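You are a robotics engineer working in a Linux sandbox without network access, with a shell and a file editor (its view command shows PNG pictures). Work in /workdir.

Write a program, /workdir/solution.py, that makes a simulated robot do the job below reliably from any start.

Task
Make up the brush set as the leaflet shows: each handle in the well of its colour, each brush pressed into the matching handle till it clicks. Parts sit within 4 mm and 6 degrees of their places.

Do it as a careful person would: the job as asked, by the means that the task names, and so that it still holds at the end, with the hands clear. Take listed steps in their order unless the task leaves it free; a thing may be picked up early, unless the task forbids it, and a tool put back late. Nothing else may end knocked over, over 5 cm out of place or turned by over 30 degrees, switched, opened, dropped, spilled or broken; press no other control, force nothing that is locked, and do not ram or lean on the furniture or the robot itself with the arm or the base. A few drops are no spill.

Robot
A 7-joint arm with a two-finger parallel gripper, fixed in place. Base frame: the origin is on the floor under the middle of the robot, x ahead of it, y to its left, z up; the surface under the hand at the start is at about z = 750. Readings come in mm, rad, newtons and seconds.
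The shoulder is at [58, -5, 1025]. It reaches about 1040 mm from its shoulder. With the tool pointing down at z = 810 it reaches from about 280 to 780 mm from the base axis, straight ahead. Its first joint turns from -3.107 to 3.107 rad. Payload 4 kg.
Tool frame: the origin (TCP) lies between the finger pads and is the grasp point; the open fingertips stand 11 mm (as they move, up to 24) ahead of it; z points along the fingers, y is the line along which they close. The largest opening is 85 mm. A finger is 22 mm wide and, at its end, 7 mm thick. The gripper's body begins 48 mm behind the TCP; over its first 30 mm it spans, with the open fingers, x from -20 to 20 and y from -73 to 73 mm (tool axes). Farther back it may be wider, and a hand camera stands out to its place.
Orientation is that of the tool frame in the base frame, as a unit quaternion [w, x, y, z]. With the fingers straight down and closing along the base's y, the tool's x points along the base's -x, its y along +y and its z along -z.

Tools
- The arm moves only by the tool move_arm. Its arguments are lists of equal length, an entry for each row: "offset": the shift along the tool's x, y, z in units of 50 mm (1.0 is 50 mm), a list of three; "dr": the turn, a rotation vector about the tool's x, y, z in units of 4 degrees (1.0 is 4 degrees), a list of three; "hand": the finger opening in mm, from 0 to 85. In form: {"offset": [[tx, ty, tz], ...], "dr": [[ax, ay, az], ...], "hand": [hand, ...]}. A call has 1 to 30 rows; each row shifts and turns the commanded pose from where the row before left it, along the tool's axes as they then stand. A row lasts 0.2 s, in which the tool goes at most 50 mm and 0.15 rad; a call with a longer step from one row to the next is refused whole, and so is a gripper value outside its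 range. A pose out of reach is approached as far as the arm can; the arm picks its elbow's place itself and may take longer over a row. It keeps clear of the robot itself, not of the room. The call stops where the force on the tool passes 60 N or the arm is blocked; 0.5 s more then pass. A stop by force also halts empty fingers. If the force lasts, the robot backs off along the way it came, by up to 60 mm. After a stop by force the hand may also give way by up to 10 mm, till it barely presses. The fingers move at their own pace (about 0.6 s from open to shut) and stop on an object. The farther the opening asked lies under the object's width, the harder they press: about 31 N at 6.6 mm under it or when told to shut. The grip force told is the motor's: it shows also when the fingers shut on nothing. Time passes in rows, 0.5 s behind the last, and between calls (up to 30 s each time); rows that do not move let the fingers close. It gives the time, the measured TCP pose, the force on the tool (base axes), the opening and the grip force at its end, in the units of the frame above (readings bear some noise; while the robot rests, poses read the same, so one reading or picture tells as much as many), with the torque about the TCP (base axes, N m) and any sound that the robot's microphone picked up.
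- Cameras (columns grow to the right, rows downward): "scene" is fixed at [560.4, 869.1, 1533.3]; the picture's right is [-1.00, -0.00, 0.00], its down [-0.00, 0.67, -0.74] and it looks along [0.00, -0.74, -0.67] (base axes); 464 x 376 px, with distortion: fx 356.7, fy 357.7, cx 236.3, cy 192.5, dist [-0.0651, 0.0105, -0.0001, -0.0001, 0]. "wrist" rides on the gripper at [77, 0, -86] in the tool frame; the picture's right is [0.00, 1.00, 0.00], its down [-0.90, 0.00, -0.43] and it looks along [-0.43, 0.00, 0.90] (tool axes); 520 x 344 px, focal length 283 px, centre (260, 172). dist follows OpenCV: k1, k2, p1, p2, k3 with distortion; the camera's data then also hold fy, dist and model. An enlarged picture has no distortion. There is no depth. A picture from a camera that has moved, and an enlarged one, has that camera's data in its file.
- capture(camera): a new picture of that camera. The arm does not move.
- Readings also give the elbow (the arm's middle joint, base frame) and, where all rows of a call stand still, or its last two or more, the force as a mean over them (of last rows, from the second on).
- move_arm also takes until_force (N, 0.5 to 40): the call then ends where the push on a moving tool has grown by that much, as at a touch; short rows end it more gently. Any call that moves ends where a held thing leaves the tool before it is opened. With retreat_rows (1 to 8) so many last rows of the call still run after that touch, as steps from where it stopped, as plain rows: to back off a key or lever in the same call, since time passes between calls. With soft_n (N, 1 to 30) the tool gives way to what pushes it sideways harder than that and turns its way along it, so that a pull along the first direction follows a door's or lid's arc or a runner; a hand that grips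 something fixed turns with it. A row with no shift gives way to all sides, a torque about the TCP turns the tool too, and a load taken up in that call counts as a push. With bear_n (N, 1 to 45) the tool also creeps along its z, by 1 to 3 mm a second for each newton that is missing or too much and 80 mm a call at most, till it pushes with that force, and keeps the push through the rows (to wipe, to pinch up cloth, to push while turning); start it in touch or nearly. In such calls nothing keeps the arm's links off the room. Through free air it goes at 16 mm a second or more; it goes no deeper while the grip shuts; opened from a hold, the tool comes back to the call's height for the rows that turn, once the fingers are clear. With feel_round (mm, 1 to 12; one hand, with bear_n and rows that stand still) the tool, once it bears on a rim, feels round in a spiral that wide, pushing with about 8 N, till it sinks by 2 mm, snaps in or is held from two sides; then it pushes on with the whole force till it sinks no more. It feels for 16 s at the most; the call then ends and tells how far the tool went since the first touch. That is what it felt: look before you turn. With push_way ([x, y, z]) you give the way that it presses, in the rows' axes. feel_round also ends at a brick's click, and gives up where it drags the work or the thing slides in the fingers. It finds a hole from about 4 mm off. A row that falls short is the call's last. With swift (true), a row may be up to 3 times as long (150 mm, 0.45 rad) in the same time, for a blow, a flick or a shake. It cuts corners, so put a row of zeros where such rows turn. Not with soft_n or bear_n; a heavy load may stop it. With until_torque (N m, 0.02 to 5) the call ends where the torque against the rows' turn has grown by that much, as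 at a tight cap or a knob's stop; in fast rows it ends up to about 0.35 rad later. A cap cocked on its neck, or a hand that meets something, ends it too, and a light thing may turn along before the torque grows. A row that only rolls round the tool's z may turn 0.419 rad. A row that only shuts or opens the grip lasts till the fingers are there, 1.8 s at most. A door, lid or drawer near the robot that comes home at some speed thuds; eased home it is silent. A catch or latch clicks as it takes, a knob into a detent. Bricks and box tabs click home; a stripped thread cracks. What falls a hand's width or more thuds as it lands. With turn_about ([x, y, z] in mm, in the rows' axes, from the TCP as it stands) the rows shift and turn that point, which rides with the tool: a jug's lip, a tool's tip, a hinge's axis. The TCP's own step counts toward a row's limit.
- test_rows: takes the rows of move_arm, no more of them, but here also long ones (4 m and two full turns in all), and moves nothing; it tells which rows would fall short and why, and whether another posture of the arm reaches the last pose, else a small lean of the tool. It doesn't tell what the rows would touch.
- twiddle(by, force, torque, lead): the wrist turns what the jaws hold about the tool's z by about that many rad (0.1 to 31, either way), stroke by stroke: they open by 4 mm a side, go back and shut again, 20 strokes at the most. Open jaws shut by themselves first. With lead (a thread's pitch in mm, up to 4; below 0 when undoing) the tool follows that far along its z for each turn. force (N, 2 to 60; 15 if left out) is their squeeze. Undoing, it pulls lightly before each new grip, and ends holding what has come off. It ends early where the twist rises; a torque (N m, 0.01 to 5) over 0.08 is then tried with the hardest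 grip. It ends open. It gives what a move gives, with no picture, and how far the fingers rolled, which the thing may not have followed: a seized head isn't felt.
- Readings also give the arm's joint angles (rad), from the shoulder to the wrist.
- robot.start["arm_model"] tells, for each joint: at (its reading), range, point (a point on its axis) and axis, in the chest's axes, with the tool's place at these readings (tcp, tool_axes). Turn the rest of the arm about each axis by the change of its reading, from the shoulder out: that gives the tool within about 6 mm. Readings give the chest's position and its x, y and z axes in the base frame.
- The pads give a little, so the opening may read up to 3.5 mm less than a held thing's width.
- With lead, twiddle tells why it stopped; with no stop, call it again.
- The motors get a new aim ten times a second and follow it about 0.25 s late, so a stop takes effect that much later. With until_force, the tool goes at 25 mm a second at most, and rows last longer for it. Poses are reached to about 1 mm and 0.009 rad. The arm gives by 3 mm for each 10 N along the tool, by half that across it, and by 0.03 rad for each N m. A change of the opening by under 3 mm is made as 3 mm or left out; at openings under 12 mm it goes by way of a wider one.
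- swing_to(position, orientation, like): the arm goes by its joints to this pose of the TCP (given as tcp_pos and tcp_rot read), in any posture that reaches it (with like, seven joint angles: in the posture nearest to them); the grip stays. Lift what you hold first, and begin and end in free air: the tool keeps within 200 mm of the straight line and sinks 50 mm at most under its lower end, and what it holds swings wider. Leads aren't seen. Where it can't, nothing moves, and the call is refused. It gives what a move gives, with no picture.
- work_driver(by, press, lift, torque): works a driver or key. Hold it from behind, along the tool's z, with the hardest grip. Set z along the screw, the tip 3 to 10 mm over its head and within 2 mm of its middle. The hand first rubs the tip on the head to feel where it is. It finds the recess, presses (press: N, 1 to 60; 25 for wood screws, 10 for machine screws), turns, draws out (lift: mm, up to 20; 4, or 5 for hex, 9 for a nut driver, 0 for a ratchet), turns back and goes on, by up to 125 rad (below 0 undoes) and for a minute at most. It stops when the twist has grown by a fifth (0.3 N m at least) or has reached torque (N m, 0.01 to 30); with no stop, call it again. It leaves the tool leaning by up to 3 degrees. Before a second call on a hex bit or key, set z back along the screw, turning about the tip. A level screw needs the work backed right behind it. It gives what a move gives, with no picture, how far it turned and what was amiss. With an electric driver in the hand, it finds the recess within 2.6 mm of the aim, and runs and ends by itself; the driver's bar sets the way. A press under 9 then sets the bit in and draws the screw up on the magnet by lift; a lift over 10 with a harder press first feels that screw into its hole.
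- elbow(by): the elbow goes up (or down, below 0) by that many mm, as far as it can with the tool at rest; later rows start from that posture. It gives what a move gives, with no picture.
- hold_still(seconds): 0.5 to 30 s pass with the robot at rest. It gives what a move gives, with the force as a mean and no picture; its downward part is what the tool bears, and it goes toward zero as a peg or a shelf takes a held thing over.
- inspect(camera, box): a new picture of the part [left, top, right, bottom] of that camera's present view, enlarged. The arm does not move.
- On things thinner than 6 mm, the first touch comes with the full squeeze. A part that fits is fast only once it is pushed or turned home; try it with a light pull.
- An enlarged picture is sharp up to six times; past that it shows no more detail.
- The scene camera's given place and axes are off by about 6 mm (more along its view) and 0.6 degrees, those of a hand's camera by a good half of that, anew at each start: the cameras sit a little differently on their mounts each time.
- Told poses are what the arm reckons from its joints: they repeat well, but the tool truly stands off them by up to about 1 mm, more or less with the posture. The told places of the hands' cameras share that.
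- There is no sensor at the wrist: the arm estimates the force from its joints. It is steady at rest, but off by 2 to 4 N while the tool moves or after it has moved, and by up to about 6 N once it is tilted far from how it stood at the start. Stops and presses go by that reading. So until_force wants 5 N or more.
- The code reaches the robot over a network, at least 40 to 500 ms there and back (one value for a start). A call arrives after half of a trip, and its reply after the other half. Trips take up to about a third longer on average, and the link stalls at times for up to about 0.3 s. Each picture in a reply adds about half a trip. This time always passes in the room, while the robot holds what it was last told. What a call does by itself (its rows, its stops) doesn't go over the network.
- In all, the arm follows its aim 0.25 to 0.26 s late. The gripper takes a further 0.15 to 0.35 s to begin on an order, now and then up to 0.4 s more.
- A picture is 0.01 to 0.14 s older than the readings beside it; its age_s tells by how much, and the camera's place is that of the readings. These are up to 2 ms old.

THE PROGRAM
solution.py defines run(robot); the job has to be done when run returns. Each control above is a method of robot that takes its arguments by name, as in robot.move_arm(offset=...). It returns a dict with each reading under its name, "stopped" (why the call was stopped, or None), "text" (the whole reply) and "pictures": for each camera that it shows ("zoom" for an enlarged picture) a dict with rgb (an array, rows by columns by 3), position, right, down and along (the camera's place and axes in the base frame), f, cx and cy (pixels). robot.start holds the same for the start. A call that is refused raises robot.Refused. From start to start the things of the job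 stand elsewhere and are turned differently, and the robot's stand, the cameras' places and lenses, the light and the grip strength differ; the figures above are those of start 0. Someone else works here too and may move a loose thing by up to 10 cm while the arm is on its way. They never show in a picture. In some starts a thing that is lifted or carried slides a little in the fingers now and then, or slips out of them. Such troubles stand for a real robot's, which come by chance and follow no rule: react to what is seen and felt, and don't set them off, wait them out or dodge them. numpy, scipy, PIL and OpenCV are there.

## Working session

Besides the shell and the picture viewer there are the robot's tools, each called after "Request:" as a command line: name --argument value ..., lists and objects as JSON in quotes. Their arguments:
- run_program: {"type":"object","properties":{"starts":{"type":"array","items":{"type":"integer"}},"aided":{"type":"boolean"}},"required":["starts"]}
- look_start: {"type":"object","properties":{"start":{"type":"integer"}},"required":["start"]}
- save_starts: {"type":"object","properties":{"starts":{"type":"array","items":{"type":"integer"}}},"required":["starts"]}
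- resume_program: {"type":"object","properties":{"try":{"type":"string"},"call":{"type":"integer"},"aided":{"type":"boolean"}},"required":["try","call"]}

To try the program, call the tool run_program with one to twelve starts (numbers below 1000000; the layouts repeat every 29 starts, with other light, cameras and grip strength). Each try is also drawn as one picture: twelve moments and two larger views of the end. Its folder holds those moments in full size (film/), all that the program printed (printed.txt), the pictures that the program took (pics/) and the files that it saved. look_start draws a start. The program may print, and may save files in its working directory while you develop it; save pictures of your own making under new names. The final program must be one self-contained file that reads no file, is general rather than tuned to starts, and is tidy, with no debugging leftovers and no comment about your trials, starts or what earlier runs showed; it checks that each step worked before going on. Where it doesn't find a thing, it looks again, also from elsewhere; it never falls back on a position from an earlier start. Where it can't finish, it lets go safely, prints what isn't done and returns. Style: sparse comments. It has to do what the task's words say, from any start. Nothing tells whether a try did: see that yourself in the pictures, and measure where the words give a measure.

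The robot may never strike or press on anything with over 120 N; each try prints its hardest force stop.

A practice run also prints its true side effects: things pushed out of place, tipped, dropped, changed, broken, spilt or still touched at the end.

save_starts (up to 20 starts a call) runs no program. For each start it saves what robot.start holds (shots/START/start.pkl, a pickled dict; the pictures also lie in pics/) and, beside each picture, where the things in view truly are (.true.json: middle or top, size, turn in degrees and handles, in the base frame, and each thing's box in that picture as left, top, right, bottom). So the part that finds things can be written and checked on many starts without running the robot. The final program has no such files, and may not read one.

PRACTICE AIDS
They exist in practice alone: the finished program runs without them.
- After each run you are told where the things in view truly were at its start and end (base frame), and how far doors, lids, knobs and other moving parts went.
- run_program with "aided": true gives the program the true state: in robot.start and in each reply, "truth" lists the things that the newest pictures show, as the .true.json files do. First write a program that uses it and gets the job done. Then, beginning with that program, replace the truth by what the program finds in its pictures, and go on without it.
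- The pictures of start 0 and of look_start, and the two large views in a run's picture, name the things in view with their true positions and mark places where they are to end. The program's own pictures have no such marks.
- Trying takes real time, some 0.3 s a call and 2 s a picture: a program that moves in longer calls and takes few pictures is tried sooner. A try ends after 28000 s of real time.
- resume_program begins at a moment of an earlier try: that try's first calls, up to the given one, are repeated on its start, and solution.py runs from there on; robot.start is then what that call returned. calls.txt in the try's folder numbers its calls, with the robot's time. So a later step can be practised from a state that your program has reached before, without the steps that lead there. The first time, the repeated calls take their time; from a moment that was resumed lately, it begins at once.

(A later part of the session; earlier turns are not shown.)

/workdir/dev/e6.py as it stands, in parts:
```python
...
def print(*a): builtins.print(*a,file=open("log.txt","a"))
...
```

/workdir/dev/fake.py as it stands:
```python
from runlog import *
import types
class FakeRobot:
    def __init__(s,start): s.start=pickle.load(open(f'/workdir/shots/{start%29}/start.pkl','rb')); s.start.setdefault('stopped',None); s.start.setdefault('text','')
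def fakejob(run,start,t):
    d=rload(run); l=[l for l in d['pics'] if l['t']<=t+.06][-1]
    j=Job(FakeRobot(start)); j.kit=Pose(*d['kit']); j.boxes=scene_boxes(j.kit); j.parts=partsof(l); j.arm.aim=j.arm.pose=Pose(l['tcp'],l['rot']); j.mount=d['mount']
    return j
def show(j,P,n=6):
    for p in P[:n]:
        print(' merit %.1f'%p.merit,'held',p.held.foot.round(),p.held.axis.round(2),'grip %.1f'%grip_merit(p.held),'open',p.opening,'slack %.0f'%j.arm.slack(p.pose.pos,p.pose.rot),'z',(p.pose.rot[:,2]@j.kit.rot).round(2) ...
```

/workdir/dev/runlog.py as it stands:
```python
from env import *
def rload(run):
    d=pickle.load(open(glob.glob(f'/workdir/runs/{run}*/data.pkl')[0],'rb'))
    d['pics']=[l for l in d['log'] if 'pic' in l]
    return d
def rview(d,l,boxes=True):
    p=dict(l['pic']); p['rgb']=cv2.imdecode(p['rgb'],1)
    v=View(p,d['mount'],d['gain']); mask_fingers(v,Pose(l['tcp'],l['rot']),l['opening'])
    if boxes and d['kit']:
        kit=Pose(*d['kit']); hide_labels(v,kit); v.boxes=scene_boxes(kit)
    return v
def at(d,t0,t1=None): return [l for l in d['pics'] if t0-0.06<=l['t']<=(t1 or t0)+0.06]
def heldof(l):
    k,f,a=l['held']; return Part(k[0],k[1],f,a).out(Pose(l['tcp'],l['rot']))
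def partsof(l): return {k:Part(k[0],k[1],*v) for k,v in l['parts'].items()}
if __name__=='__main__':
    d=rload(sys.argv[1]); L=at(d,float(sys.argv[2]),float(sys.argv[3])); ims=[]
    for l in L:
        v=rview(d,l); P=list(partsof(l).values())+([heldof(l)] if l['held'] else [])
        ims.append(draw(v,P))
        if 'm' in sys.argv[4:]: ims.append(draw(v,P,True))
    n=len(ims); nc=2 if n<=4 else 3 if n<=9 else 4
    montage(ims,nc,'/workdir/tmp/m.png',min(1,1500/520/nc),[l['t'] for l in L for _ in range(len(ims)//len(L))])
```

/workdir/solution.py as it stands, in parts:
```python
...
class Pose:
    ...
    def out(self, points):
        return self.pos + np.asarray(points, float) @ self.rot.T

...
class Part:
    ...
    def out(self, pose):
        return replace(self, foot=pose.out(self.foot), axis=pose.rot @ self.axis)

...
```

Request:
run_program --starts '[20,25,19,28,7,21,23,26,12,17,16,18]' --aided true

```text
start 20: the program ran to its end; ended at 699 s after 502 calls; force stops 0; side effects: none; picture: runs/014_start20/film.png
truly, at the start (base frame, mm): red brush handle middle [727.0, 446.0, 759.0], turned 174.0 degrees; orange brush handle middle [757.0, 304.0, 797.0], turned 81.0 degrees; yellow brush handle middle [543.0, 98.0, 797.0], turned 34.0 degrees; green brush handle middle [506.0, 399.0, 797.0], turned 13.0 degrees; blue brush handle middle [540.0, 60.0, 797.0], turned -54.0 degrees; purple brush handle middle [565.0, 439.0, 785.0], turned -175.0 degrees; red tube brush middle [665.0, -138.0, 824.0], turned 0.0 degrees; orange tube brush middle [536.0, -207.0, 825.0], turned 0.0 degrees; yellow tube brush middle [600.0, -138.0, 824.0], turned 0.0 degrees; green tube brush middle [665.0, -202.0, 824.0], turned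 0.0 degrees; blue tube brush middle [528.0, -74.0, 777.0], turned 65.0 degrees; purple tube brush middle [550.0, -179.0, 795.0], turned 64.0 degrees; brush set kit board middle [635.0, 80.0, 764.0], turned -90.0 degrees
truly, at the end (base frame, mm): red brush handle middle [737.0, 195.0, 803.0], turned 29.0 degrees; orange brush handle middle [737.0, 148.0, 803.0], turned 145.0 degrees; yellow brush handle middle [738.0, 102.0, 803.0], turned 180.0 degrees; green brush handle middle [737.0, 56.0, 803.0], turned 21.0 degrees; blue brush handle middle [738.0, 11.0, 803.0], turned -59.0 degrees; purple brush handle middle [738.0, -35.0, 803.0], turned 171.0 degrees; red tube brush middle [737.0, 195.0, 885.0], turned 0.0 degrees; orange tube brush middle [737.0, 148.0, 885.0], turned 125.0 degrees; yellow tube brush middle [738.0, 102.0, 885.0], turned 5.0 degrees; green tube brush middle [737.0, 56.0, 885.0], turned 0.0 degrees; blue tube brush middle [738.0, 11.0, 885.0], turned -66.0 degrees; purple tube brush middle [738.0, -35.0, 885.0], turned -135.0 degrees; brush set kit board middle [635.0, 80.0, 764.0], turned -90.0 degrees; white brush stand middle [730.0, 80.0, 778.0], turned -90.0 degrees
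The brush set is made up.

start 25: the program ran to its end; ended at 690 s after 530 calls; force stops 0; side effects: none; picture: runs/014_start25/film.png
truly, at the start (base frame, mm): red brush handle middle [531.0, -447.0, 785.0], turned -80.0 degrees; orange brush handle middle [458.0, -464.0, 797.0], turned -17.0 degrees; yellow brush handle middle [609.0, -706.0, 797.0], turned 57.0 degrees; green brush handle middle [305.0, -556.0, 797.0], turned -139.0 degrees; blue brush handle middle [405.0, -603.0, 797.0], turned 26.0 degrees; purple brush handle middle [367.0, -442.0, 785.0], turned -150.0 degrees; red tube brush middle [62.0, -665.0, 824.0], turned -90.0 degrees; orange tube brush middle [-2.0, -535.0, 824.0], turned -90.0 degrees; yellow tube brush middle [62.0, -600.0, 824.0], turned -90.0 degrees; green tube brush middle [-2.0, -665.0, 824.0], turned -90.0 degrees; blue tube brush middle [158.0, -541.0, 777.0], turned -44.0 degrees; purple tube brush middle [-26.0, -394.0, 768.0], turned -83.0 degrees; brush set kit board middle [280.0, -635.0, 764.0], turned 180.0 degrees
truly, at the end (base frame, mm): red brush handle middle [394.0, -738.0, 803.0], turned -50.0 degrees; orange brush handle middle [349.0, -737.0, 803.0], turned 3.0 degrees; yellow brush handle middle [302.0, -737.0, 803.0], turned 72.0 degrees; green brush handle middle [256.0, -738.0, 803.0], turned -149.0 degrees; blue brush handle middle [211.0, -738.0, 803.0], turned 27.0 degrees; purple brush handle middle [165.0, -737.0, 803.0], turned -156.0 degrees; red tube brush middle [394.0, -738.0, 885.0], turned -70.0 degrees; orange tube brush middle [349.0, -738.0, 885.0], turned -69.0 degrees; yellow tube brush middle [302.0, -737.0, 885.0], turned -90.0 degrees;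 green tube brush middle [256.0, -738.0, 885.0], turned -81.0 degrees; blue tube brush middle [211.0, -738.0, 885.0], turned -170.0 degrees; purple tube brush middle [165.0, -737.0, 885.0], turned -71.0 degrees; brush set kit board middle [280.0, -635.0, 764.0], turned 180.0 degrees
The brush set is made up.

start 19: the program ran to its end; ended at 628 s after 472 calls; force stops 0; side effects: none; picture: runs/014_start19/film.png
truly, at the start (base frame, mm): red brush handle middle [441.0, 120.0, 785.0], turned -78.0 degrees; orange brush handle middle [510.0, 210.0, 797.0], turned -96.0 degrees; yellow brush handle middle [558.0, 445.0, 785.0], turned 63.0 degrees; green brush handle middle [573.0, 401.0, 797.0], turned 165.0 degrees; blue brush handle middle [627.0, 439.0, 783.0], turned -104.0 degrees; purple brush handle middle [726.0, 264.0, 797.0], turned 171.0 degrees; red tube brush middle [665.0, -138.0, 824.0], turned 0.0 degrees; orange tube brush middle [535.0, -202.0, 824.0], turned 0.0 degrees; yellow tube brush middle [600.0, -138.0, 824.0], turned 0.0 degrees; green tube brush middle [665.0, -202.0, 824.0], turned 0.0 degrees; blue tube brush middle [418.0, -76.0, 764.0], turned 168.0 degrees; purple tube brush middle [548.0, 66.0, 780.0], turned -74.0 degrees; brush set kit board middle [635.0, 80.0, 764.0], turned -90.0 degrees; white brush stand middle [730.0, 80.0, 778.0], turned -90.0 degrees
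truly, at the end (base frame, mm): red brush handle middle [738.0, 194.0, 803.0], turned -76.0 degrees; orange brush handle middle [737.0, 148.0, 803.0], turned -8.0 degrees; yellow brush handle middle [738.0, 102.0, 803.0], turned 23.0 degrees; green brush handle middle [737.0, 56.0, 803.0], turned 168.0 degrees; blue brush handle middle [738.0, 12.0, 803.0], turned -155.0 degrees; purple brush handle middle [737.0, -36.0, 803.0], turned -156.0 degrees; red tube brush middle [738.0, 194.0, 885.0], turned 31.0 degrees; orange tube brush middle [737.0, 148.0, 885.0], turned 66.0 degrees; yellow tube brush middle [738.0, 102.0, 885.0], turned 5.0 degrees; green tube brush middle [737.0, 56.0, 885.0], turned 10.0 degrees; blue tube brush middle [738.0, 12.0, 885.0], turned 10.0 degrees; purple tube brush middle [737.0, -36.0, 885.0], turned -77.0 degrees; brush set kit board middle [635.0, 80.0, 764.0], turned -90.0 degrees; white brush stand middle [730.0, 80.0, 778.0], turned -90.0 degrees
The brush set is made up.

start 28: the program ran to its end; ended at 850 s after 494 calls; force stops 0; side effects: none; picture: runs/014_start28/film.png
truly, at the start (base frame, mm): red brush handle middle [483.0, 88.0, 797.0], turned -121.0 degrees; orange brush handle middle [713.0, 490.0, 782.0], turned -151.0 degrees; yellow brush handle middle [537.0, 489.0, 782.0], turned 96.0 degrees; green brush handle middle [514.0, 15.0, 797.0], turned -20.0 degrees; blue brush handle middle [482.0, 408.0, 797.0], turned 110.0 degrees; purple brush handle middle [537.0, 147.0, 797.0], turned 36.0 degrees; red tube brush middle [665.0, -88.0, 824.0], turned 0.0 degrees; orange tube brush middle [535.0, -152.0, 824.0], turned 0.0 degrees; yellow tube brush middle [600.0,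 -88.0, 824.0], turned 0.0 degrees; green tube brush middle [665.0, -152.0, 824.0], turned 0.0 degrees; blue tube brush middle [675.0, -241.0, 765.0], turned -27.0 degrees; purple tube brush middle [598.0, -3.0, 780.0], turned 67.0 degrees
truly, at the end (base frame, mm): red brush handle middle [737.0, 245.0, 803.0], turned -121.0 degrees; orange brush handle middle [737.0, 198.0, 803.0], turned -166.0 degrees; yellow brush handle middle [737.0, 152.0, 803.0], turned 49.0 degrees; green brush handle middle [738.0, 106.0, 803.0], turned -8.0 degrees; blue brush handle middle [737.0, 60.0, 803.0], turned 114.0 degrees; purple brush handle middle [737.0, 14.0, 803.0], turned 46.0 degrees; red tube brush middle [737.0, 245.0, 885.0], turned 0.0 degrees; orange tube brush middle [737.0, 198.0, 885.0], turned 50.0 degrees; yellow tube brush middle [737.0, 152.0, 885.0], turned 5.0 degrees; green tube brush middle [738.0, 106.0, 885.0], turned 5.0 degrees; blue tube brush middle [737.0, 60.0, 885.0], turned -110.0 degrees; purple tube brush middle [737.0, 14.0, 885.0], turned -171.0 degrees; brush set kit board middle [635.0, 130.0, 764.0], turned -90.0 degrees; white brush stand middle [730.0, 130.0, 778.0], turned -90.0 degrees
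The brush set is made up.

start 7: the program ran to its end; ended at 608 s after 499 calls; force stops 0; side effects: none; picture: runs/014_start7/film.png
truly, at the start (base frame, mm): red brush handle middle [415.0, 248.0, 759.0], turned -90.0 degrees; orange brush handle middle [649.0, 165.0, 797.0], turned 28.0 degrees; yellow brush handle middle [577.0, 230.0, 797.0], turned 10.0 degrees; green brush handle middle [599.0, 156.0, 797.0], turned -35.0 degrees; blue brush handle middle [615.0, 224.0, 797.0], turned -118.0 degrees; purple brush handle middle [462.0, 331.0, 797.0], turned 15.0 degrees; red tube brush middle [665.0, -138.0, 824.0], turned 0.0 degrees; orange tube brush middle [535.0, -202.0, 824.0], turned 0.0 degrees; yellow tube brush middle [600.0, -138.0, 824.0], turned 0.0 degrees; green tube brush middle [665.0, -202.0, 824.0], turned 0.0 degrees; blue tube brush middle [444.0, 180.0, 767.0], turned -61.0 degrees; purple tube brush middle [420.0, -85.0, 767.0], turned -152.0 degrees; brush set kit board middle [635.0, 80.0, 764.0], turned -90.0 degrees; carton of handles middle [610.0, 590.0, 805.0], turned -90.0 degrees; white brush stand middle [730.0, 80.0, 778.0], turned -90.0 degrees
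truly, at the end (base frame, mm): red brush handle middle [737.0, 195.0, 803.0], turned -30.0 degrees; orange brush handle middle [737.0, 148.0, 803.0], turned 58.0 degrees; yellow brush handle middle [737.0, 102.0, 803.0], turned 59.0 degrees; green brush handle middle [738.0, 56.0, 803.0], turned -29.0 degrees; blue brush handle middle [738.0, 11.0, 803.0], turned -113.0 degrees; purple brush handle middle [737.0, -36.0, 803.0], turned 31.0 degrees; red tube brush middle [737.0, 195.0, 885.0], turned 0.0 degrees; orange tube brush middle [737.0, 148.0, 885.0], turned 20.0 degrees; yellow tube brush middle [737.0, 102.0, 885.0], turned 10.0 degrees; green tube brush middle [738.0, 56.0, 885.0], turned 17.0 degrees; blue tube brush middle [738.0, 11.0, 885.0], turned 131.0 degrees; purple tube brush middle [737.0, -36.0, 885.0], turned 66.0 degrees; brush set kit board middle [635.0, 80.0, 764.0], turned -90.0 degrees; white brush stand middle [730.0, 80.0, 778.0], turned -90.0 degrees
The brush set is made up.

start 21: the program ran to its end; ended at 723 s after 489 calls; force stops 0; side effects: none; picture: runs/014_start21/film.png
truly, at the start (base frame, mm): red brush handle middle [711.0, 400.0, 797.0], turned -114.0 degrees; orange brush handle middle [416.0, 372.0, 759.0], turned 95.0 degrees; yellow brush handle middle [484.0, 203.0, 797.0], turned 42.0 degrees; green brush handle middle [550.0, 215.0, 797.0], turned 167.0 degrees; blue brush handle middle [666.0, 14.0, 797.0], turned -2.0 degrees; purple brush handle middle [735.0, 267.0, 797.0], turned 156.0 degrees; red tube brush middle [665.0, -138.0, 824.0], turned 0.0 degrees; orange tube brush middle [535.0, -202.0, 824.0], turned 0.0 degrees; yellow tube brush middle [600.0, -138.0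, 824.0], turned 0.0 degrees; green tube brush middle [665.0, -202.0, 824.0], turned 0.0 degrees; blue tube brush middle [643.0, 166.0, 776.0], turned -14.0 degrees; purple tube brush middle [428.0, -215.0, 767.0], turned -145.0 degrees; brush set kit board middle [635.0, 80.0, 764.0], turned -90.0 degrees
truly, at the end (base frame, mm): red brush handle middle [737.0, 195.0, 803.0], turned -114.0 degrees; orange brush handle middle [737.0, 149.0, 803.0], turned -30.0 degrees; yellow brush handle middle [738.0, 102.0, 803.0], turned 58.0 degrees; green brush handle middle [737.0, 56.0, 803.0], turned 165.0 degrees; blue brush handle middle [737.0, 10.0, 803.0], turned 3.0 degrees; purple brush handle middle [738.0, -35.0, 803.0], turned 172.0 degrees; red tube brush middle [737.0, 195.0, 885.0], turned 30.0 degrees; orange tube brush middle [737.0, 149.0, 885.0], turned 50.0 degrees; yellow tube brush middle [738.0, 102.0, 885.0], turned 1.0 degrees; green tube brush middle [737.0, 56.0, 885.0], turned 7.0 degrees; blue tube brush middle [737.0, 10.0, 885.0], turned -91.0 degrees; purple tube brush middle [738.0, -35.0, 885.0], turned 110.0 degrees; brush set kit board middle [635.0, 80.0, 764.0], turned -90.0 degrees; white brush stand middle [730.0, 80.0, 778.0], turned -90.0 degrees
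The brush set is made up.

start 23: the program ran to its end; ended at 787 s after 602 calls; force stops 0; side effects: none; picture: runs/014_start23/film.png
truly, at the start (base frame, mm): red brush handle middle [565.0, 100.0, 797.0], turned -92.0 degrees; orange brush handle middle [555.0, 253.0, 797.0], turned 82.0 degrees; yellow brush handle middle [417.0, 386.0, 759.0], turned -90.0 degrees; green brush handle middle [606.0, 339.0, 797.0], turned -97.0 degrees; blue brush handle middle [566.0, 523.0, 785.0], turned 167.0 degrees; purple brush handle middle [542.0, 339.0, 797.0], turned 51.0 degrees; red tube brush middle [665.0, -38.0, 824.0], turned 0.0 degrees; orange tube brush middle [535.0, -102.0, 824.0], turned 0.0 degrees; yellow tube brush middle [600.0, -38.0, 824.0], turned 0.0 degrees; green tube brush middle [665.0, -102.0, 824.0], turned 0.0 degrees; blue tube brush middle [498.0, -170.0, 765.0], turned 15.0 degrees; purple tube brush middle [404.0, -33.0, 767.0], turned 144.0 degrees; brush set kit board middle [635.0, 180.0, 764.0], turned -90.0 degrees; white brush stand middle [730.0, 180.0, 778.0], turned -90.0 degrees
truly, at the end (base frame, mm): red brush handle middle [737.0, 294.0, 803.0], turned -91.0 degrees; orange brush handle middle [737.0, 248.0, 803.0], turned 174.0 degrees; yellow brush handle middle [737.0, 202.0, 803.0], turned -85.0 degrees; green brush handle middle [737.0, 156.0, 803.0], turned -110.0 degrees; blue brush handle middle [737.0, 110.0, 803.0], turned 162.0 degrees; purple brush handle middle [738.0, 64.0, 803.0], turned 141.0 degrees; red tube brush middle [737.0, 294.0, 885.0], turned 10.0 degrees; orange tube brush middle [737.0, 248.0, 885.0], turned 27.0 degrees; yellow tube brush middle [737.0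, 202.0, 885.0], turned 7.0 degrees; green tube brush middle [737.0, 156.0, 885.0], turned 11.0 degrees; blue tube brush middle [737.0, 110.0, 885.0], turned -126.0 degrees; purple tube brush middle [738.0, 64.0, 885.0], turned 109.0 degrees; brush set kit board middle [635.0, 180.0, 764.0], turned -90.0 degrees; white brush stand middle [730.0, 180.0, 778.0], turned -90.0 degrees
Looking again: the fingers missed the yellow handle
Looking again: stopped on the way: stopped in row 7: the held thing left the tool; the commanded pose is now the measured one
The brush set is made up.

start 26: the program ran to its end; ended at 669 s after 472 calls; force stops 0; side effects: none; picture: runs/014_start26/film.png
truly, at the start (base frame, mm): red brush handle middle [503.0, 95.0, 797.0], turned 159.0 degrees; orange brush handle middle [479.0, 490.0, 797.0], turned 19.0 degrees; yellow brush handle middle [609.0, 246.0, 797.0], turned -93.0 degrees; green brush handle middle [751.0, 408.0, 797.0], turned 8.0 degrees; blue brush handle middle [425.0, 256.0, 759.0], turned 89.0 degrees; purple brush handle middle [662.0, 497.0, 797.0], turned -117.0 degrees; red tube brush middle [665.0, -38.0, 824.0], turned 0.0 degrees; orange tube brush middle [535.0, -102.0, 824.0], turned 0.0 degrees; yellow tube brush middle [600.0, -38.0, 824.0], turned 0.0 degrees; green tube brush middle [665.0, -102.0, 824.0], turned 0.0 degrees; blue tube brush middle [642.0, -219.0, 764.0], turned 99.0 degrees; purple tube brush middle [549.0, -186.0, 768.0], turned -160.0 degrees; brush set kit board middle [635.0, 180.0, 764.0], turned -90.0 degrees; white brush stand middle [730.0, 180.0, 778.0], turned -90.0 degrees
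truly, at the end (base frame, mm): red brush handle middle [737.0, 295.0, 803.0], turned 160.0 degrees; orange brush handle middle [737.0, 249.0, 803.0], turned 95.0 degrees; yellow brush handle middle [737.0, 203.0, 803.0], turned -98.0 degrees; green brush handle middle [737.0, 156.0, 803.0], turned 23.0 degrees; blue brush handle middle [737.0, 110.0, 803.0], turned -140.0 degrees; purple brush handle middle [737.0, 65.0, 803.0], turned -84.0 degrees; red tube brush middle [737.0, 295.0, 885.0], turned -50.0 degrees; orange tube brush middle [737.0, 249.0, 885.0], turned 5.0 degrees; yellow tube brush middle [737.0, 203.0, 885.0], turned 4.0 degrees; green tube brush middle [737.0, 156.0, 885.0], turned 15.0 degrees; blue tube brush middle [737.0, 110.0, 885.0], turned 24.0 degrees; purple tube brush middle [737.0, 65.0, 885.0], turned -97.0 degrees; brush set kit board middle [635.0, 180.0, 764.0], turned -90.0 degrees; white brush stand middle [730.0, 180.0, 778.0], turned -90.0 degrees
The brush set is made up.

start 12: the program ran to its end; ended at 619 s after 495 calls; force stops 0; side effects: none; picture: runs/014_start12/film.png
truly, at the start (base frame, mm): red brush handle middle [640.0, 11.0, 797.0], turned -170.0 degrees; orange brush handle middle [505.0, 258.0, 797.0], turned 1.0 degrees; yellow brush handle middle [470.0, 347.0, 797.0], turned 65.0 degrees; green brush handle middle [497.0, -10.0, 797.0], turned -19.0 degrees; blue brush handle middle [466.0, 292.0, 797.0], turned -139.0 degrees; purple brush handle middle [551.0, 230.0, 797.0], turned -116.0 degrees; red tube brush middle [665.0, -138.0, 824.0], turned 0.0 degrees; orange tube brush middle [535.0, -202.0, 824.0], turned 0.0 degrees; yellow tube brush middle [600.0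, -138.0, 824.0], turned 0.0 degrees; green tube brush middle [665.0, -202.0, 824.0], turned 0.0 degrees; blue tube brush middle [773.0, -338.0, 765.0], turned 146.0 degrees; purple tube brush middle [520.0, -303.0, 768.0], turned -80.0 degrees; brush set kit board middle [635.0, 80.0, 764.0], turned -90.0 degrees
truly, at the end (base frame, mm): red brush handle middle [737.0, 195.0, 803.0], turned -170.0 degrees; orange brush handle middle [737.0, 148.0, 803.0], turned 74.0 degrees; yellow brush handle middle [737.0, 103.0, 803.0], turned 67.0 degrees; green brush handle middle [737.0, 56.0, 803.0], turned -18.0 degrees; blue brush handle middle [737.0, 10.0, 803.0], turned -133.0 degrees; purple brush handle middle [737.0, -36.0, 803.0], turned -105.0 degrees; red tube brush middle [737.0, 195.0, 885.0], turned 0.0 degrees; orange tube brush middle [737.0, 148.0, 885.0], turned 50.0 degrees; yellow tube brush middle [737.0, 103.0, 885.0], turned 1.0 degrees; green tube brush middle [737.0, 56.0, 885.0], turned 0.0 degrees; blue tube brush middle [737.0, 10.0, 885.0], turned -130.0 degrees; purple tube brush middle [737.0, -36.0, 885.0], turned 42.0 degrees; brush set kit board middle [635.0, 80.0, 764.0], turned -90.0 degrees; white brush stand middle [730.0, 80.0, 778.0], turned -90.0 degrees
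The brush set is made up.

start 17: the program ran to its end; ended at 631 s after 512 calls; force stops 0; side effects: none; picture: runs/014_start17/film.png
truly, at the start (base frame, mm): red brush handle middle [599.0, 317.0, 797.0], turned 115.0 degrees; orange brush handle middle [561.0, 178.0, 797.0], turned -128.0 degrees; yellow brush handle middle [613.0, 258.0, 797.0], turned 128.0 degrees; green brush handle middle [491.0, 147.0, 797.0], turned 127.0 degrees; blue brush handle middle [517.0, 210.0, 797.0], turned -96.0 degrees; purple brush handle middle [701.0, 385.0, 797.0], turned 158.0 degrees; red tube brush middle [665.0, -38.0, 824.0], turned 0.0 degrees; orange tube brush middle [535.0, -102.0, 824.0], turned 0.0 degrees; yellow tube brush middle [600.0, -38.0, 824.0], turned 0.0 degrees; green tube brush middle [665.0, -102.0, 824.0], turned 0.0 degrees; blue tube brush middle [475.0, -89.0, 776.0], turned -17.0 degrees; purple tube brush middle [624.0, -161.0, 777.0], turned -22.0 degrees
truly, at the end (base frame, mm): red brush handle middle [737.0, 294.0, 803.0], turned 114.0 degrees; orange brush handle middle [737.0, 248.0, 803.0], turned -74.0 degrees; yellow brush handle middle [737.0, 202.0, 803.0], turned 140.0 degrees; green brush handle middle [737.0, 156.0, 803.0], turned 129.0 degrees; blue brush handle middle [738.0, 110.0, 803.0], turned -96.0 degrees; purple brush handle middle [737.0, 64.0, 803.0], turned 174.0 degrees; red tube brush middle [737.0, 294.0, 885.0], turned -50.0 degrees; orange tube brush middle [737.0, 248.0, 885.0], turned 5.0 degrees; yellow tube brush middle [737.0, 202.0, 885.0], turned 10.0 degrees; green tube brush middle [737.0, 156.0, 885.0], turned 5.0 degrees; blue tube brush middle [738.0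, 110.0, 885.0], turned -145.0 degrees; purple tube brush middle [737.0, 64.0, 885.0], turned 171.0 degrees; brush set kit board middle [635.0, 180.0, 764.0], turned -90.0 degrees; white brush stand middle [730.0, 180.0, 778.0], turned -90.0 degrees
The brush set is made up.

start 16: the program ran to its end; ended at 563 s after 468 calls; force stops 0; side effects: none; picture: runs/014_start16/film.png
truly, at the start (base frame, mm): red brush handle middle [626.0, 471.0, 785.0], turned -20.0 degrees; orange brush handle middle [758.0, 389.0, 797.0], turned -105.0 degrees; yellow brush handle middle [487.0, 440.0, 797.0], turned 80.0 degrees; green brush handle middle [491.0, 131.0, 797.0], turned 98.0 degrees; blue brush handle middle [645.0, 232.0, 797.0], turned 135.0 degrees; purple brush handle middle [546.0, 125.0, 797.0], turned 122.0 degrees; red tube brush middle [665.0, -88.0, 824.0], turned 0.0 degrees; orange tube brush middle [535.0, -152.0, 824.0], turned 0.0 degrees; yellow tube brush middle [600.0, -88.0, 824.0], turned 0.0 degrees; green tube brush middle [665.0, -152.0, 824.0], turned 0.0 degrees; blue tube brush middle [534.0, -14.0, 776.0], turned 76.0 degrees; purple tube brush middle [396.0, -53.0, 767.0], turned 141.0 degrees; brush set kit board middle [635.0, 130.0, 764.0], turned -90.0 degrees; white brush stand middle [730.0, 130.0, 778.0], turned -90.0 degrees
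truly, at the end (base frame, mm): red brush handle middle [737.0, 245.0, 803.0], turned -20.0 degrees; orange brush handle middle [737.0, 198.0, 803.0], turned -83.0 degrees; yellow brush handle middle [737.0, 153.0, 803.0], turned 85.0 degrees; green brush handle middle [737.0, 106.0, 803.0], turned 99.0 degrees; blue brush handle middle [737.0, 60.0, 803.0], turned 135.0 degrees; purple brush handle middle [737.0, 14.0, 803.0], turned 137.0 degrees; red tube brush middle [737.0, 245.0, 885.0], turned 0.0 degrees; orange tube brush middle [737.0, 198.0, 885.0], turned 50.0 degrees; yellow tube brush middle [737.0, 153.0, 885.0], turned 0.0 degrees; green tube brush middle [737.0, 106.0, 885.0], turned 11.0 degrees; blue tube brush middle [737.0, 60.0, 885.0], turned -146.0 degrees; purple tube brush middle [737.0, 14.0, 885.0], turned 80.0 degrees; brush set kit board middle [635.0, 130.0, 764.0], turned -90.0 degrees; white brush stand middle [730.0, 130.0, 778.0], turned -90.0 degrees
The brush set is made up.

start 18: the program ran to its end; ended at 567 s after 469 calls; force stops 0; side effects: none; picture: runs/014_start18/film.png
truly, at the start (base frame, mm): red brush handle middle [488.0, 151.0, 797.0], turned -22.0 degrees; orange brush handle middle [443.0, 79.0, 785.0], turned 28.0 degrees; yellow brush handle middle [623.0, 253.0, 797.0], turned -50.0 degrees; green brush handle middle [678.0, 256.0, 797.0], turned -178.0 degrees; blue brush handle middle [529.0, 166.0, 797.0], turned 79.0 degrees; purple brush handle middle [744.0, 394.0, 797.0], turned -94.0 degrees; red tube brush middle [665.0, -138.0, 824.0], turned 0.0 degrees; orange tube brush middle [535.0, -202.0, 824.0], turned 0.0 degrees; yellow tube brush middle [600.0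, -138.0, 824.0], turned 0.0 degrees; green tube brush middle [665.0, -202.0, 824.0], turned 0.0 degrees; blue tube brush middle [563.0, -55.0, 777.0], turned 71.0 degrees; purple tube brush middle [517.0, -246.0, 780.0], turned 54.0 degrees; brush set kit board middle [635.0, 80.0, 764.0], turned -90.0 degrees; white brush stand middle [730.0, 80.0, 778.0], turned -90.0 degrees
truly, at the end (base frame, mm): red brush handle middle [737.0, 194.0, 803.0], turned -21.0 degrees; orange brush handle middle [737.0, 148.0, 803.0], turned 135.0 degrees; yellow brush handle middle [737.0, 102.0, 803.0], turned -49.0 degrees; green brush handle middle [737.0, 57.0, 803.0], turned -179.0 degrees; blue brush handle middle [737.0, 10.0, 803.0], turned 79.0 degrees; purple brush handle middle [737.0, -36.0, 803.0], turned -54.0 degrees; red tube brush middle [737.0, 194.0, 885.0], turned 0.0 degrees; orange tube brush middle [737.0, 148.0, 885.0], turned 50.0 degrees; yellow tube brush middle [737.0, 102.0, 885.0], turned 5.0 degrees; green tube brush middle [737.0, 57.0, 885.0], turned 5.0 degrees; blue tube brush middle [737.0, 10.0, 885.0], turned -170.0 degrees; purple tube brush middle [737.0, -36.0, 885.0], turned -156.0 degrees; brush set kit board middle [635.0, 80.0, 764.0], turned -90.0 degrees; white brush stand middle [730.0, 80.0, 778.0], turned -90.0 degrees
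The brush set is made up.
```

```bash
cd /workdir && cp solution.py tmp/solution_014.py && cp -r src tmp/src_014
cat > dev/summ.py <<'EOF'
import sys,glob,re,numpy as np
num=lambda s:[float(x) for x in re.findall(r'-?\d+\.?\d*(?:e[-+]\d+)?|nan',s)]
for f in sorted(glob.glob(f'/workdir/runs/{sys.argv[1]}*/log.txt')):
    L=open(f).read().split('\n'); out=[]; name=''; fmax=0; ex=0;pl=0; tilt=0
    for l in L:
        w=l.split()
        if len(w)<2: continue
        k=w[1]; n=num(l[6:]); t=w[0]
        if k=='plan':
            name=' '.join(w[2:4]); pl+=1
            if n[0]<1: out.append(f'{t} weakplan {name} {n[0]}')
        if k=='examine':
            ex+=1
            if not n[0]>.7 or (len(n)>4 and np.linalg.norm(n[2:5])>3): out.append(l[:90].strip())
        if k=='held' and (n[0]<.5 or np.linalg.norm(n[1:4])>4.5): out.append(name+' '+re.sub(' +',' ',l[:120]))
        if k=='pushed' and n[0]<10: out.append(f'{t} MISS {name} {n[0]}')
        if k=='aligned' and np.hypot(*n[:2])>1.2: out.append(l.strip()[:60])
        if k=='press':
            fmax=max(fmax,n[3])
            if 'False' in l: out.append(f'{t} noclick {name} {n[0]} {n[3]}')
        if k=='confirm':
            if not n[0]>.55 or abs(n[3])>2.5: out.append(re.sub(' +',' ',l[:70]))
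            if 'tilt' in l: tilt=max(tilt,n[-1])
        if k in('TROUBLE','neighbour') or 'thud' in l or 'short' in l: out.append(l.strip()[:130])
        if k=='survey' and n[0]>11: out.append(l[:20])
    print('==',f.split('/')[-2],'examines',ex,'picks',pl,'noway',sum('no way' in l for l in L),'fmax',fmax,'tilt',tilt,L[-2][:25]); 
    for o in out: print('   ',o)
EOF
python3 dev/summ.py 01[34]
```

```text
== 013_start13 examines 13 picks 13 noway 0 fmax 14.8 tilt 0  685.2 cpu 59.57
    627.3 MISS purple brush 0.4
    639.6 MISS purple brush 0.8
    654.6 noclick purple brush -0.5 2.2
     675.8 confirm red handle 0.87 [-1.4 -0.3 3.2] [0.048 0.022 0.999] er
     675.8 confirm green handle 0.91 [-1.5 -0.1 3. ] [ 0.053 -0.012 0.99
     675.8 confirm blue handle 0.81 [-1.1 0.9 3.1] [ 0.051 -0.011 0.999
     675.8 confirm purple handle 0.9 [-1.4 0.5 4.1] [ 0.049 -0.028 0.99
== 013_start14 examines 12 picks 12 noway 0 fmax 4.2 tilt 0  716.9 cpu 51.47
     694.7 confirm orange handle 0.9 [-1.2 -0.6 2.6] [0.047 0.008 0.999] 
     694.7 confirm blue handle 0.84 [-1.5 0.2 3.4] [ 0.05 -0.021 0.999
== 013_start20 examines 20 picks 17 noway 0 fmax 3.1 tilt 0  830.6 cpu 70.02
    469.8 MISS green handle 2.6
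     810.2 confirm blue handle 0.91 [-1.4 0.2 3.4] [ 0.049 -0.016 0.999
     810.2 confirm purple handle 0.81 [-0.9 1. 3. ] [ 0.044 -0.016 0.9
== 013_start6 examines 14 picks 13 noway 0 fmax 16.9 tilt 0  751.6 cpu 72.85
     230.7 confirm yellow handle 0.84 [-0.1 0.1 -3.1] [ 0.004 -0.006 1. 
    499.2 MISS green brush 1.4
    524.7 examine blue brush 0.92 2.43 err [-3.   0.4 -0.7] tilt 90/90
    528.4 weakplan blue brush -2.1
    549.6 MISS blue brush 1.7
    558.5 MISS blue brush 1.3
    585.5 examine purple brush 0.11 32.9 err [ 54.2  66.7 -11.3] tilt 75/90
    585.5 TROUBLE the purple brush is not where it was
    661.9 MISS purple brush 0.8
    672.2 MISS purple brush 1.1
    681.5 MISS purple brush 1.1
    691.1 MISS purple brush 0.6
    702.2 MISS purple brush 0.8
    712.6 MISS purple brush 0.8
     739.5 confirm red handle 0.84 [-1.3 0.9 2.9] [ 0.016 -0.044 0.999]
     739.5 confirm purple handle 0.83 [-0.1 1.5 3.1] [-0.028 -0.04 0.9
== 014_start12 examines 13 picks 13 noway 2 fmax 4.1 tilt 0  619.0 cpu 64.83
     600.0 confirm red handle 0.8 [-1.3 -0. 2.6] [0.037 0.022 0.999] err
     600.0 confirm purple handle 0.81 [-1.2 0.5 3.2] [ 0.039 -0.025 0.9
== 014_start16 examines 12 picks 12 noway 0 fmax 3.1 tilt 0  563.4 cpu 56.84
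     152.2 confirm orange handle 0.83 [ 0.6 -0. -2.8] [-0.003 -0.013 1. 
     189.8 confirm yellow handle 0.83 [ 0.1 0.1 -2.6] [-0.002 -0.006 1. 
    409.6 aligned [-1.4  1.   4.6] [ 0.004 -0.006  1.   ]
     545.1 confirm red handle 0.83 [-1.2 -0.5 3. ] [0.044 0.017 0.999] er
     545.1 confirm blue handle 0.87 [-1.7 -0.2 3.3] [ 0.049 -0.028 0.998
     545.1 confirm purple handle 0.83 [-1.7 -0. 3.6] [ 0.044 -0.032 0.9
== 014_start17 examines 12 picks 12 noway 0 fmax 4.2 tilt 0  630.5 cpu 60.0
    194.9 MISS yellow handle 2.2
    green handle  234.2 held 0.87 [-1.6 -0.4 4.3] [ 0.028 0.007 -0.015] err [ 1.5 2.4 -5.3] tilt 2/0
    240.4 MISS green handle 3.8
    251.4 MISS green handle 3.7
    600.8 aligned [-0.5  1.4  4.9] [ 0.005 -0.006  1.   ]
     623.3 confirm yellow handle 0.87 [-1.3 0.1 2.9] [0.05 0.001 0.999]
     623.3 confirm purple handle 0.81 [-1. 0.9 3.5] [ 0.042 -0.026 0.9
== 014_start18 examines 12 picks 12 noway 1 fmax 2.5 tilt 0  567.4 cpu 58.16
    113.7 neighbour blue brush 15.72 0.88 err [ 6.7 -6.4 -2.7] tilt 94/90
    513.0 weakplan purple brush 0.2
     549.4 confirm blue handle 0.81 [-1.4 -0.1 2.8] [ 0.043 -0.021 0.999
     549.4 confirm purple handle 0.85 [-1.6 0. 3.7] [ 0.047 -0.025 0.9
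== 014_start19 examines 12 picks 12 noway 0 fmax 1.6 tilt 0  627.8 cpu 62.35
    518.9 neighbour purple brush 10.33 0.86 err [ 1.5  6.7 -5.3] tilt 92/90
     607.4 confirm red handle 0.82 [-1. -1.3 3.1] [0.05 0.017 0.999] er
== 014_start20 examines 14 picks 13 noway 0 fmax 2.9 tilt 0  698.6 cpu 65.49
    107.8 weakplan red handle -1.4
     682.6 confirm blue handle 0.84 [-1.2 0.2 2.7] [ 0.039 -0.017 0.999
     682.6 confirm purple handle 0.88 [-1.5 0.3 3.9] [ 0.048 -0.027 0.9
== 014_start21 examines 13 picks 12 noway 0 fmax 3.6 tilt 0  723.1 cpu 63.16
    green handle  280.1 held 0.88 [-1.1 -0.3 4.4] [ 0.054 0.013 -0.029] err [ 0.3 1.1 -2.2] tilt 4/2
    601.8 weakplan blue brush 0.5
     707.2 confirm red handle 0.81 [-1.2 -0.6 3. ] [0.043 0.023 0.999] er
     707.2 confirm orange handle 0.89 [-1.2 -0.4 2.8] [0.047 0.017 0.999]
     707.2 confirm blue handle 0.83 [-1.1 0.3 2.7] [ 0.037 -0.022 0.999
     707.2 confirm purple handle 0.79 [-0.7 1. 2.7] [ 0.037 -0.015 0.9
== 014_start23 examines 16 picks 14 noway 0 fmax 3.1 tilt 0  786.5 cpu 90.61
     152.3 confirm orange handle 0.9 [ 0.7 0.1 -2.8] [-0.002 -0.013 1. 
    191.8 TROUBLE the fingers missed the yellow handle
    388.1 TROUBLE stopped on the way: stopped in row 7: the held thing left the tool; the commanded pose is now the measured one
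    667.1 aligned [-1.3  0.7  4.7] [-0.001 -0.002  1.   ]
     779.4 confirm blue handle 0.81 [-1.2 0.3 2.7] [ 0.041 -0.026 0.999
== 014_start25 examines 12 picks 12 noway 0 fmax 17.7 tilt 0  690.3 cpu 75.77
    158.6 aligned [1.1 0.6 5.5] [-0.004 -0.003  1.   ]
    390.0 neighbour blue brush 21.54 0.94 err [ 2.9 -2.9 -4.2] tilt 94/90
    orange brush  413.3 held 0.35 [-2. -0.8 8.1] [ 0.053 0.013 -0.042] err [ 1.5 -2.2 -6.5] tilt 4/0
    orange brush  419.5 held 0.59 [ 2.2 0.1 -9.9] [-0.065 -0.008 0.052] err [-0.7 -0. 0.6] tilt 5/4
    orange brush  425.6 held 0.49 [-2.3 0.4 8.1] [ 0.053 -0.001 -0.043] err [ 1. -2.6 -5.4] tilt 4/1
    433.9 MISS orange brush 4.3
    orange brush  438.6 held 0.41 [ 2.6 -0.2 -7.1] [-0.055 0.002 0.045] err [-0.3 0. -0.2] tilt 4/3
    orange brush  444.7 held 0.48 [-0.3 -0.1 2.3] [ 0.004 -0.004 -0.003] err [ 0.8 -2.3 -2.1] tilt 1/1
    green brush  537.2 held 0.48 [-0.9 -0.8 -0.2] [ 0.004 0.013 -0.002] err [-0.7 -0.1 -0.7] tilt 1/1
    644.8 noclick purple brush -1.1 3.6
    647.0 noclick purple brush -1.1 3.4
    648.7 noclick purple brush -1.0 3.9
     676.3 confirm blue handle 0.83 [0.9 1.1 2.9] [-0.015 -0.047 0.999] e
     676.3 confirm purple handle 0.91 [1. 1. 3.8] [-0.022 -0.047 0.999]
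== 014_start26 examines 12 picks 12 noway 0 fmax 2.3 tilt 0  669.2 cpu 59.76
     654.2 confirm red handle 0.86 [-1.3 -0.5 3.1] [0.049 0.017 0.999] er
     654.2 confirm orange handle 0.91 [-1.5 -0. 2.9] [0.053 0.01 0.999]
     654.2 confirm blue handle 0.91 [-1.7 0.4 3.7] [ 0.057 -0.03 0.998
     654.2 confirm purple handle 0.88 [-1.1 1. 4.1] [ 0.052 -0.023 0.9
== 014_start28 examines 12 picks 12 noway 0 fmax 5.1 tilt 0  849.7 cpu 65.94
    183.4 weakplan orange handle -0.8
    288.8 neighbour purple brush 24.05 0.89 err [ 8.4  4.4 -6.9] tilt 87/90
    767.8 noclick purple brush -0.8 1.7
    770.1 noclick purple brush -1.0 3.6
    772.3 noclick purple brush -1.1 3.0
    789.1 MISS purple brush 0.5
     823.2 confirm blue handle 0.83 [-1.4 0.5 3.1] [ 0.047 -0.027 0.999
     823.2 confirm purple handle 0.81 [-1.4 0.3 3.4] [ 0.041 -0.03 0.9
== 014_start7 examines 12 picks 12 noway 0 fmax 2.3 tilt 0  608.4 cpu 64.32
    86.1 weakplan red handle 0.9
     156.3 confirm orange handle 0.85 [-0. 0.5 -2.9] [-0.014 -0.006 1. 
     192.7 confirm yellow handle 0.83 [-0.2 0.4 -2.7] [-0.012 -0.003 1. 
    508.2 MISS blue brush 1.0
    519.0 MISS blue brush 0.3
     589.9 confirm purple handle 0.8 [-1.1 0.3 2.7] [ 0.035 -0.025 0.99
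```

```bash
cd /workdir && sed -n '/ 65[0-9]\..* held/,/ 72[0-9]\..* press/p' runs/013_start6/log.txt | grep -v reply | tr -s ' ' | cut -c1-130; echo; sed -n '/ 6[23][0-9]\..* held/,/ 66[0-9]\..* press/p' runs/014_start25/log.txt | tr -s ' ' | cut -c1-190 | head -20
```

```text
 655.6 held 0.65 [ 0.7 -0.7 -1.6] [ 0.004 0.014 -0.009] err [ 0.6 0.1 -2.5] tilt 1/2
 655.6 firm [ 0.5 -0.4 -0.5] err [ 2.1 -1.1 -2.7] tilt 0/2
 655.6 socket [0.1 1.2 0.4] [-0.9 -0. -0.3] 0.82 err [-2.4 1.2 -1. ] tilt 0/0
 659.9 aligned [ 0. -0.2 4.8] [0.005 0.002 1. ]
 661.9 pushed 0.8 [1.7 0.4 2.6] True
 665.1 held 0.67 [ 0.9 -0.6 -1.1] [ 0.005 0.012 -0.013] err [ 0.1 -0.8 -2.3] tilt 1/2
 665.1 firm [ 0.9 -0.4 -0.5] err [ 1.4 -1.9 -2.4] tilt 0/2
 665.1 socket [0.1 0.9 0.2] [-0.8 -0.4 -0.3] 0.82 err [-2.3 0.5 -1.2] tilt 0/0
 670.3 aligned [ 0.3 -0.4 4.7] [ 0.002 -0.002 1. ]
 672.2 pushed 1.1 [1. 0.7 3.1] True
 675.4 held 0.65 [-0.4 0.2 -0.3] [ 0.008 -0.003 -0.021] err [ 0.9 -0.8 -1.9] tilt 1/1
 675.4 firm [-0.2 0.2 -0.5] err [ 1.9 -1.4 -2. ] tilt 0/1
 675.4 socket [0.1 0.9 0.3] [-0.8 -0.5 -0.3] 0.83 err [-2.3 1.5 -1.1] tilt 0/0
 679.6 aligned [-0.2 0. 4.9] [ 0.003 -0.005 1. ]
 681.5 pushed 1.1 [0.7 1.1 2.7] True
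 684.8 held 0.65 [-0.6 0.1 0.2] [ 0.007 0.003 -0.019] err [ 1. -0. -2.5] tilt 1/1
 684.8 firm [-0.4 0.2 -0.2] err [ 1.6 -0.6 -2.6] tilt 0/1
 684.8 socket [0.1 1.1 0.3] [-0.8 -0.5 -0.3] 0.79 err [-2.3 0.6 -1.1] tilt 0/0
 689.3 aligned [ 0.1 -0.3 4.7] [0.003 0.002 1. ]
 691.1 pushed 0.6 [1.7 2.1 2.6] True
 694.7 held 0.65 [-0.1 0.2 1.2] [ 0.01 0.003 -0.028] err [ 1.2 -0.9 -2.5] tilt 2/1
 694.7 firm [0.3 0.2 0.1] err [ 1.6 -1.4 -2.5] tilt 0/1
 694.7 socket [0.1 1. 0.4] [-0.7 -0.4 -0.3] 0.8 err [-2.2 1.6 -1. ] tilt 0/0
 700.4 aligned [ 0.1 -0.3 4.5] [0.001 0.003 1. ]
 702.2 pushed 0.8 [1.7 1.7 1.7] True
 705.5 held 0.63 [ 0.1 -0.3 0.2] [ 0.007 0.006 -0.018] err [ 0.9 0. -2.6] tilt 1/2
 705.5 firm [ 0.3 -0.2 -0. ] err [ 1.6 -0.6 -2.6] tilt 0/2
 705.5 socket [ 0. 1. -0.] [-0.8 -0.6 -0.3] 0.82 err [-2.4 1.5 -1.4] tilt 0/0
 710.7 aligned [0.3 0.3 5.1] [0.006 0.003 1. ]
 712.6 pushed 0.8 [0.4 1. 2.2] True
 716.0 held 0.63 [-0.1 -0.1 -0.2] [ 0.002 0. -0.006] err [ 1.3 -0.4 -2.9] tilt 0/1
 716.0 firm [-0.1 -0. -0.2] err [ 1.7 -0.6 -2.9] tilt 0/1
 716.0 socket [0. 1. 0.] [-0.5 -0.5 -0.2] 0.82 err [-2.1 1.6 -1.3] tilt 0/0
 721.5 aligned [1.1 0.4 4.2] [0.006 0.003 1. ]
 723.5 pushed 13.6 [1.9 2.4 2.9] False
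 725.8 press 0.6 [2. 2.1 1.9] True 0.0

 634.1 held 0.68 [ 0.4 -0.7 -0.5] [-0.012 -0.001 0.007] err [ 0.1 -1.2 -0.9] tilt 1/0
 634.1 firm [ 0.1 -0.8 -0.2] err [-0. -0.7 -1. ] tilt 1/0
 634.1 socket [-0. 0.1 0. ] [ 0.1 -0.4 -0. ] 0.91 err [-0.9 -0.3 -0.2] tilt 0/0
 640.5 aligned [ 0.4 -0.2 4.5] [-0. -0.002 1. ]
 642.5 pushed 12.8 [ 1.7 -0.7 2.4] False
 644.8 reply stopped in row 8: the force on the tool changed by as much as was asked; the commanded pose now lies on the row's line, as far along as the tool got [] [ 157. -734. 929.] [ 0.4 
 644.8 press -1.1 [ 0.4 -1. 3.6] False 0.0
 647.0 reply stopped in row 8: the force on the tool changed by as much as was asked; the commanded pose now lies on the row's line, as far along as the tool got [] [ 158. -734. 929.] [-0.2 
 647.0 press -1.1 [-0.2 -1.6 3.4] False 0.0
 648.7 reply stopped in row 5: the force on the tool changed by as much as was asked; the commanded pose now lies on the row's line, as far along as the tool got [] [ 158. -734. 929.] [-1. -
 648.7 press -1.0 [-1. -1.2 3.9] False 0.0
 653.5 held 0.68 [ 0.4 0.5 -1.1] [-0.016 -0.015 0.009] err [-0.1 -0.9 -0.8] tilt 2/1
 653.5 firm [ 0. 0.3 -0.4] err [-0. -0.4 -1.1] tilt 1/1
 653.5 socket [-0. 0.4 0. ] [ 0.4 -0.5 0. ] 0.89 err [-0.6 -0.2 -0.1] tilt 0/0
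 658.8 aligned [0.5 0.2 5. ] [-0.003 0. 1. ]
 660.8 pushed 12.7 [-1.8 -1. 2.8] False
 663.3 reply stopped in row 8: the force on the tool changed by as much as was asked; the commanded pose now lies on the row's line, as far along as the tool got ['heard: snap'] [ 158. -733.
 663.3 press -0.4 [ 0.2 -1.7 1.8] True 0.0
```

```bash
cd /workdir/dev && grep -E "plan (purple|blue|green) brush" ../runs/013_start6/log.txt ../runs/013_start13/log.txt ../runs/014_start7/log.txt ../runs/014_start28/log.txt | tr -s ' ' | cut -c9-; python3 runlog.py 013_start6 655.6 655.6
```

```text
013_start6/log.txt: 480.1 plan green brush 5.3 [45. 0. 94.] [-0.5 0. -0.87] 41.0
013_start6/log.txt: 528.4 plan blue brush -2.1 [69. 0. 62.] [-0.87 0. -0.5 ] 46.0
013_start6/log.txt: 641.4 plan purple brush 1.6 [66. 0. 40.] [-0.94 0. -0.34] 52.0
013_start13/log.txt: 475.4 plan green brush 5.4 [45. 0. 94.] [-0.5 0. -0.87] 41.0
013_start13/log.txt: 518.2 plan blue brush 2.1 [77. 0. 83.] [-0.77 0. -0.64] 46.0
013_start13/log.txt: 561.5 plan purple brush 3.8 [-97. 0. -10.] [0.97 0. 0.26] 52.0
013_start13/log.txt: 601.3 plan purple brush 3.7 [69. 0. 56.] [-0.87 0. -0.5 ] 52.0
014_start7/log.txt: 444.3 plan green brush 5.8 [50. 0. 98.] [-0.5 0. -0.87] 41.0
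014_start7/log.txt: 485.4 plan blue brush 1.8 [66. 0. 40.] [-0.94 0. -0.34] 46.0
014_start7/log.txt: 552.5 plan purple brush 4.6 [45. 0. 97.] [-0.5 0. -0.87] 52.0
014_start28/log.txt: 622.7 plan green brush 5.8 [50. 0. 98.] [-0.5 0. -0.87] 41.0
014_start28/log.txt: 680.5 plan blue brush 2.1 [45. 0. 74.] [-0.64 0. -0.77] 46.0
014_start28/log.txt: 737.1 plan purple brush 2.5 [66. 0. 40.] [-0.94 0. -0.34] 52.0
```

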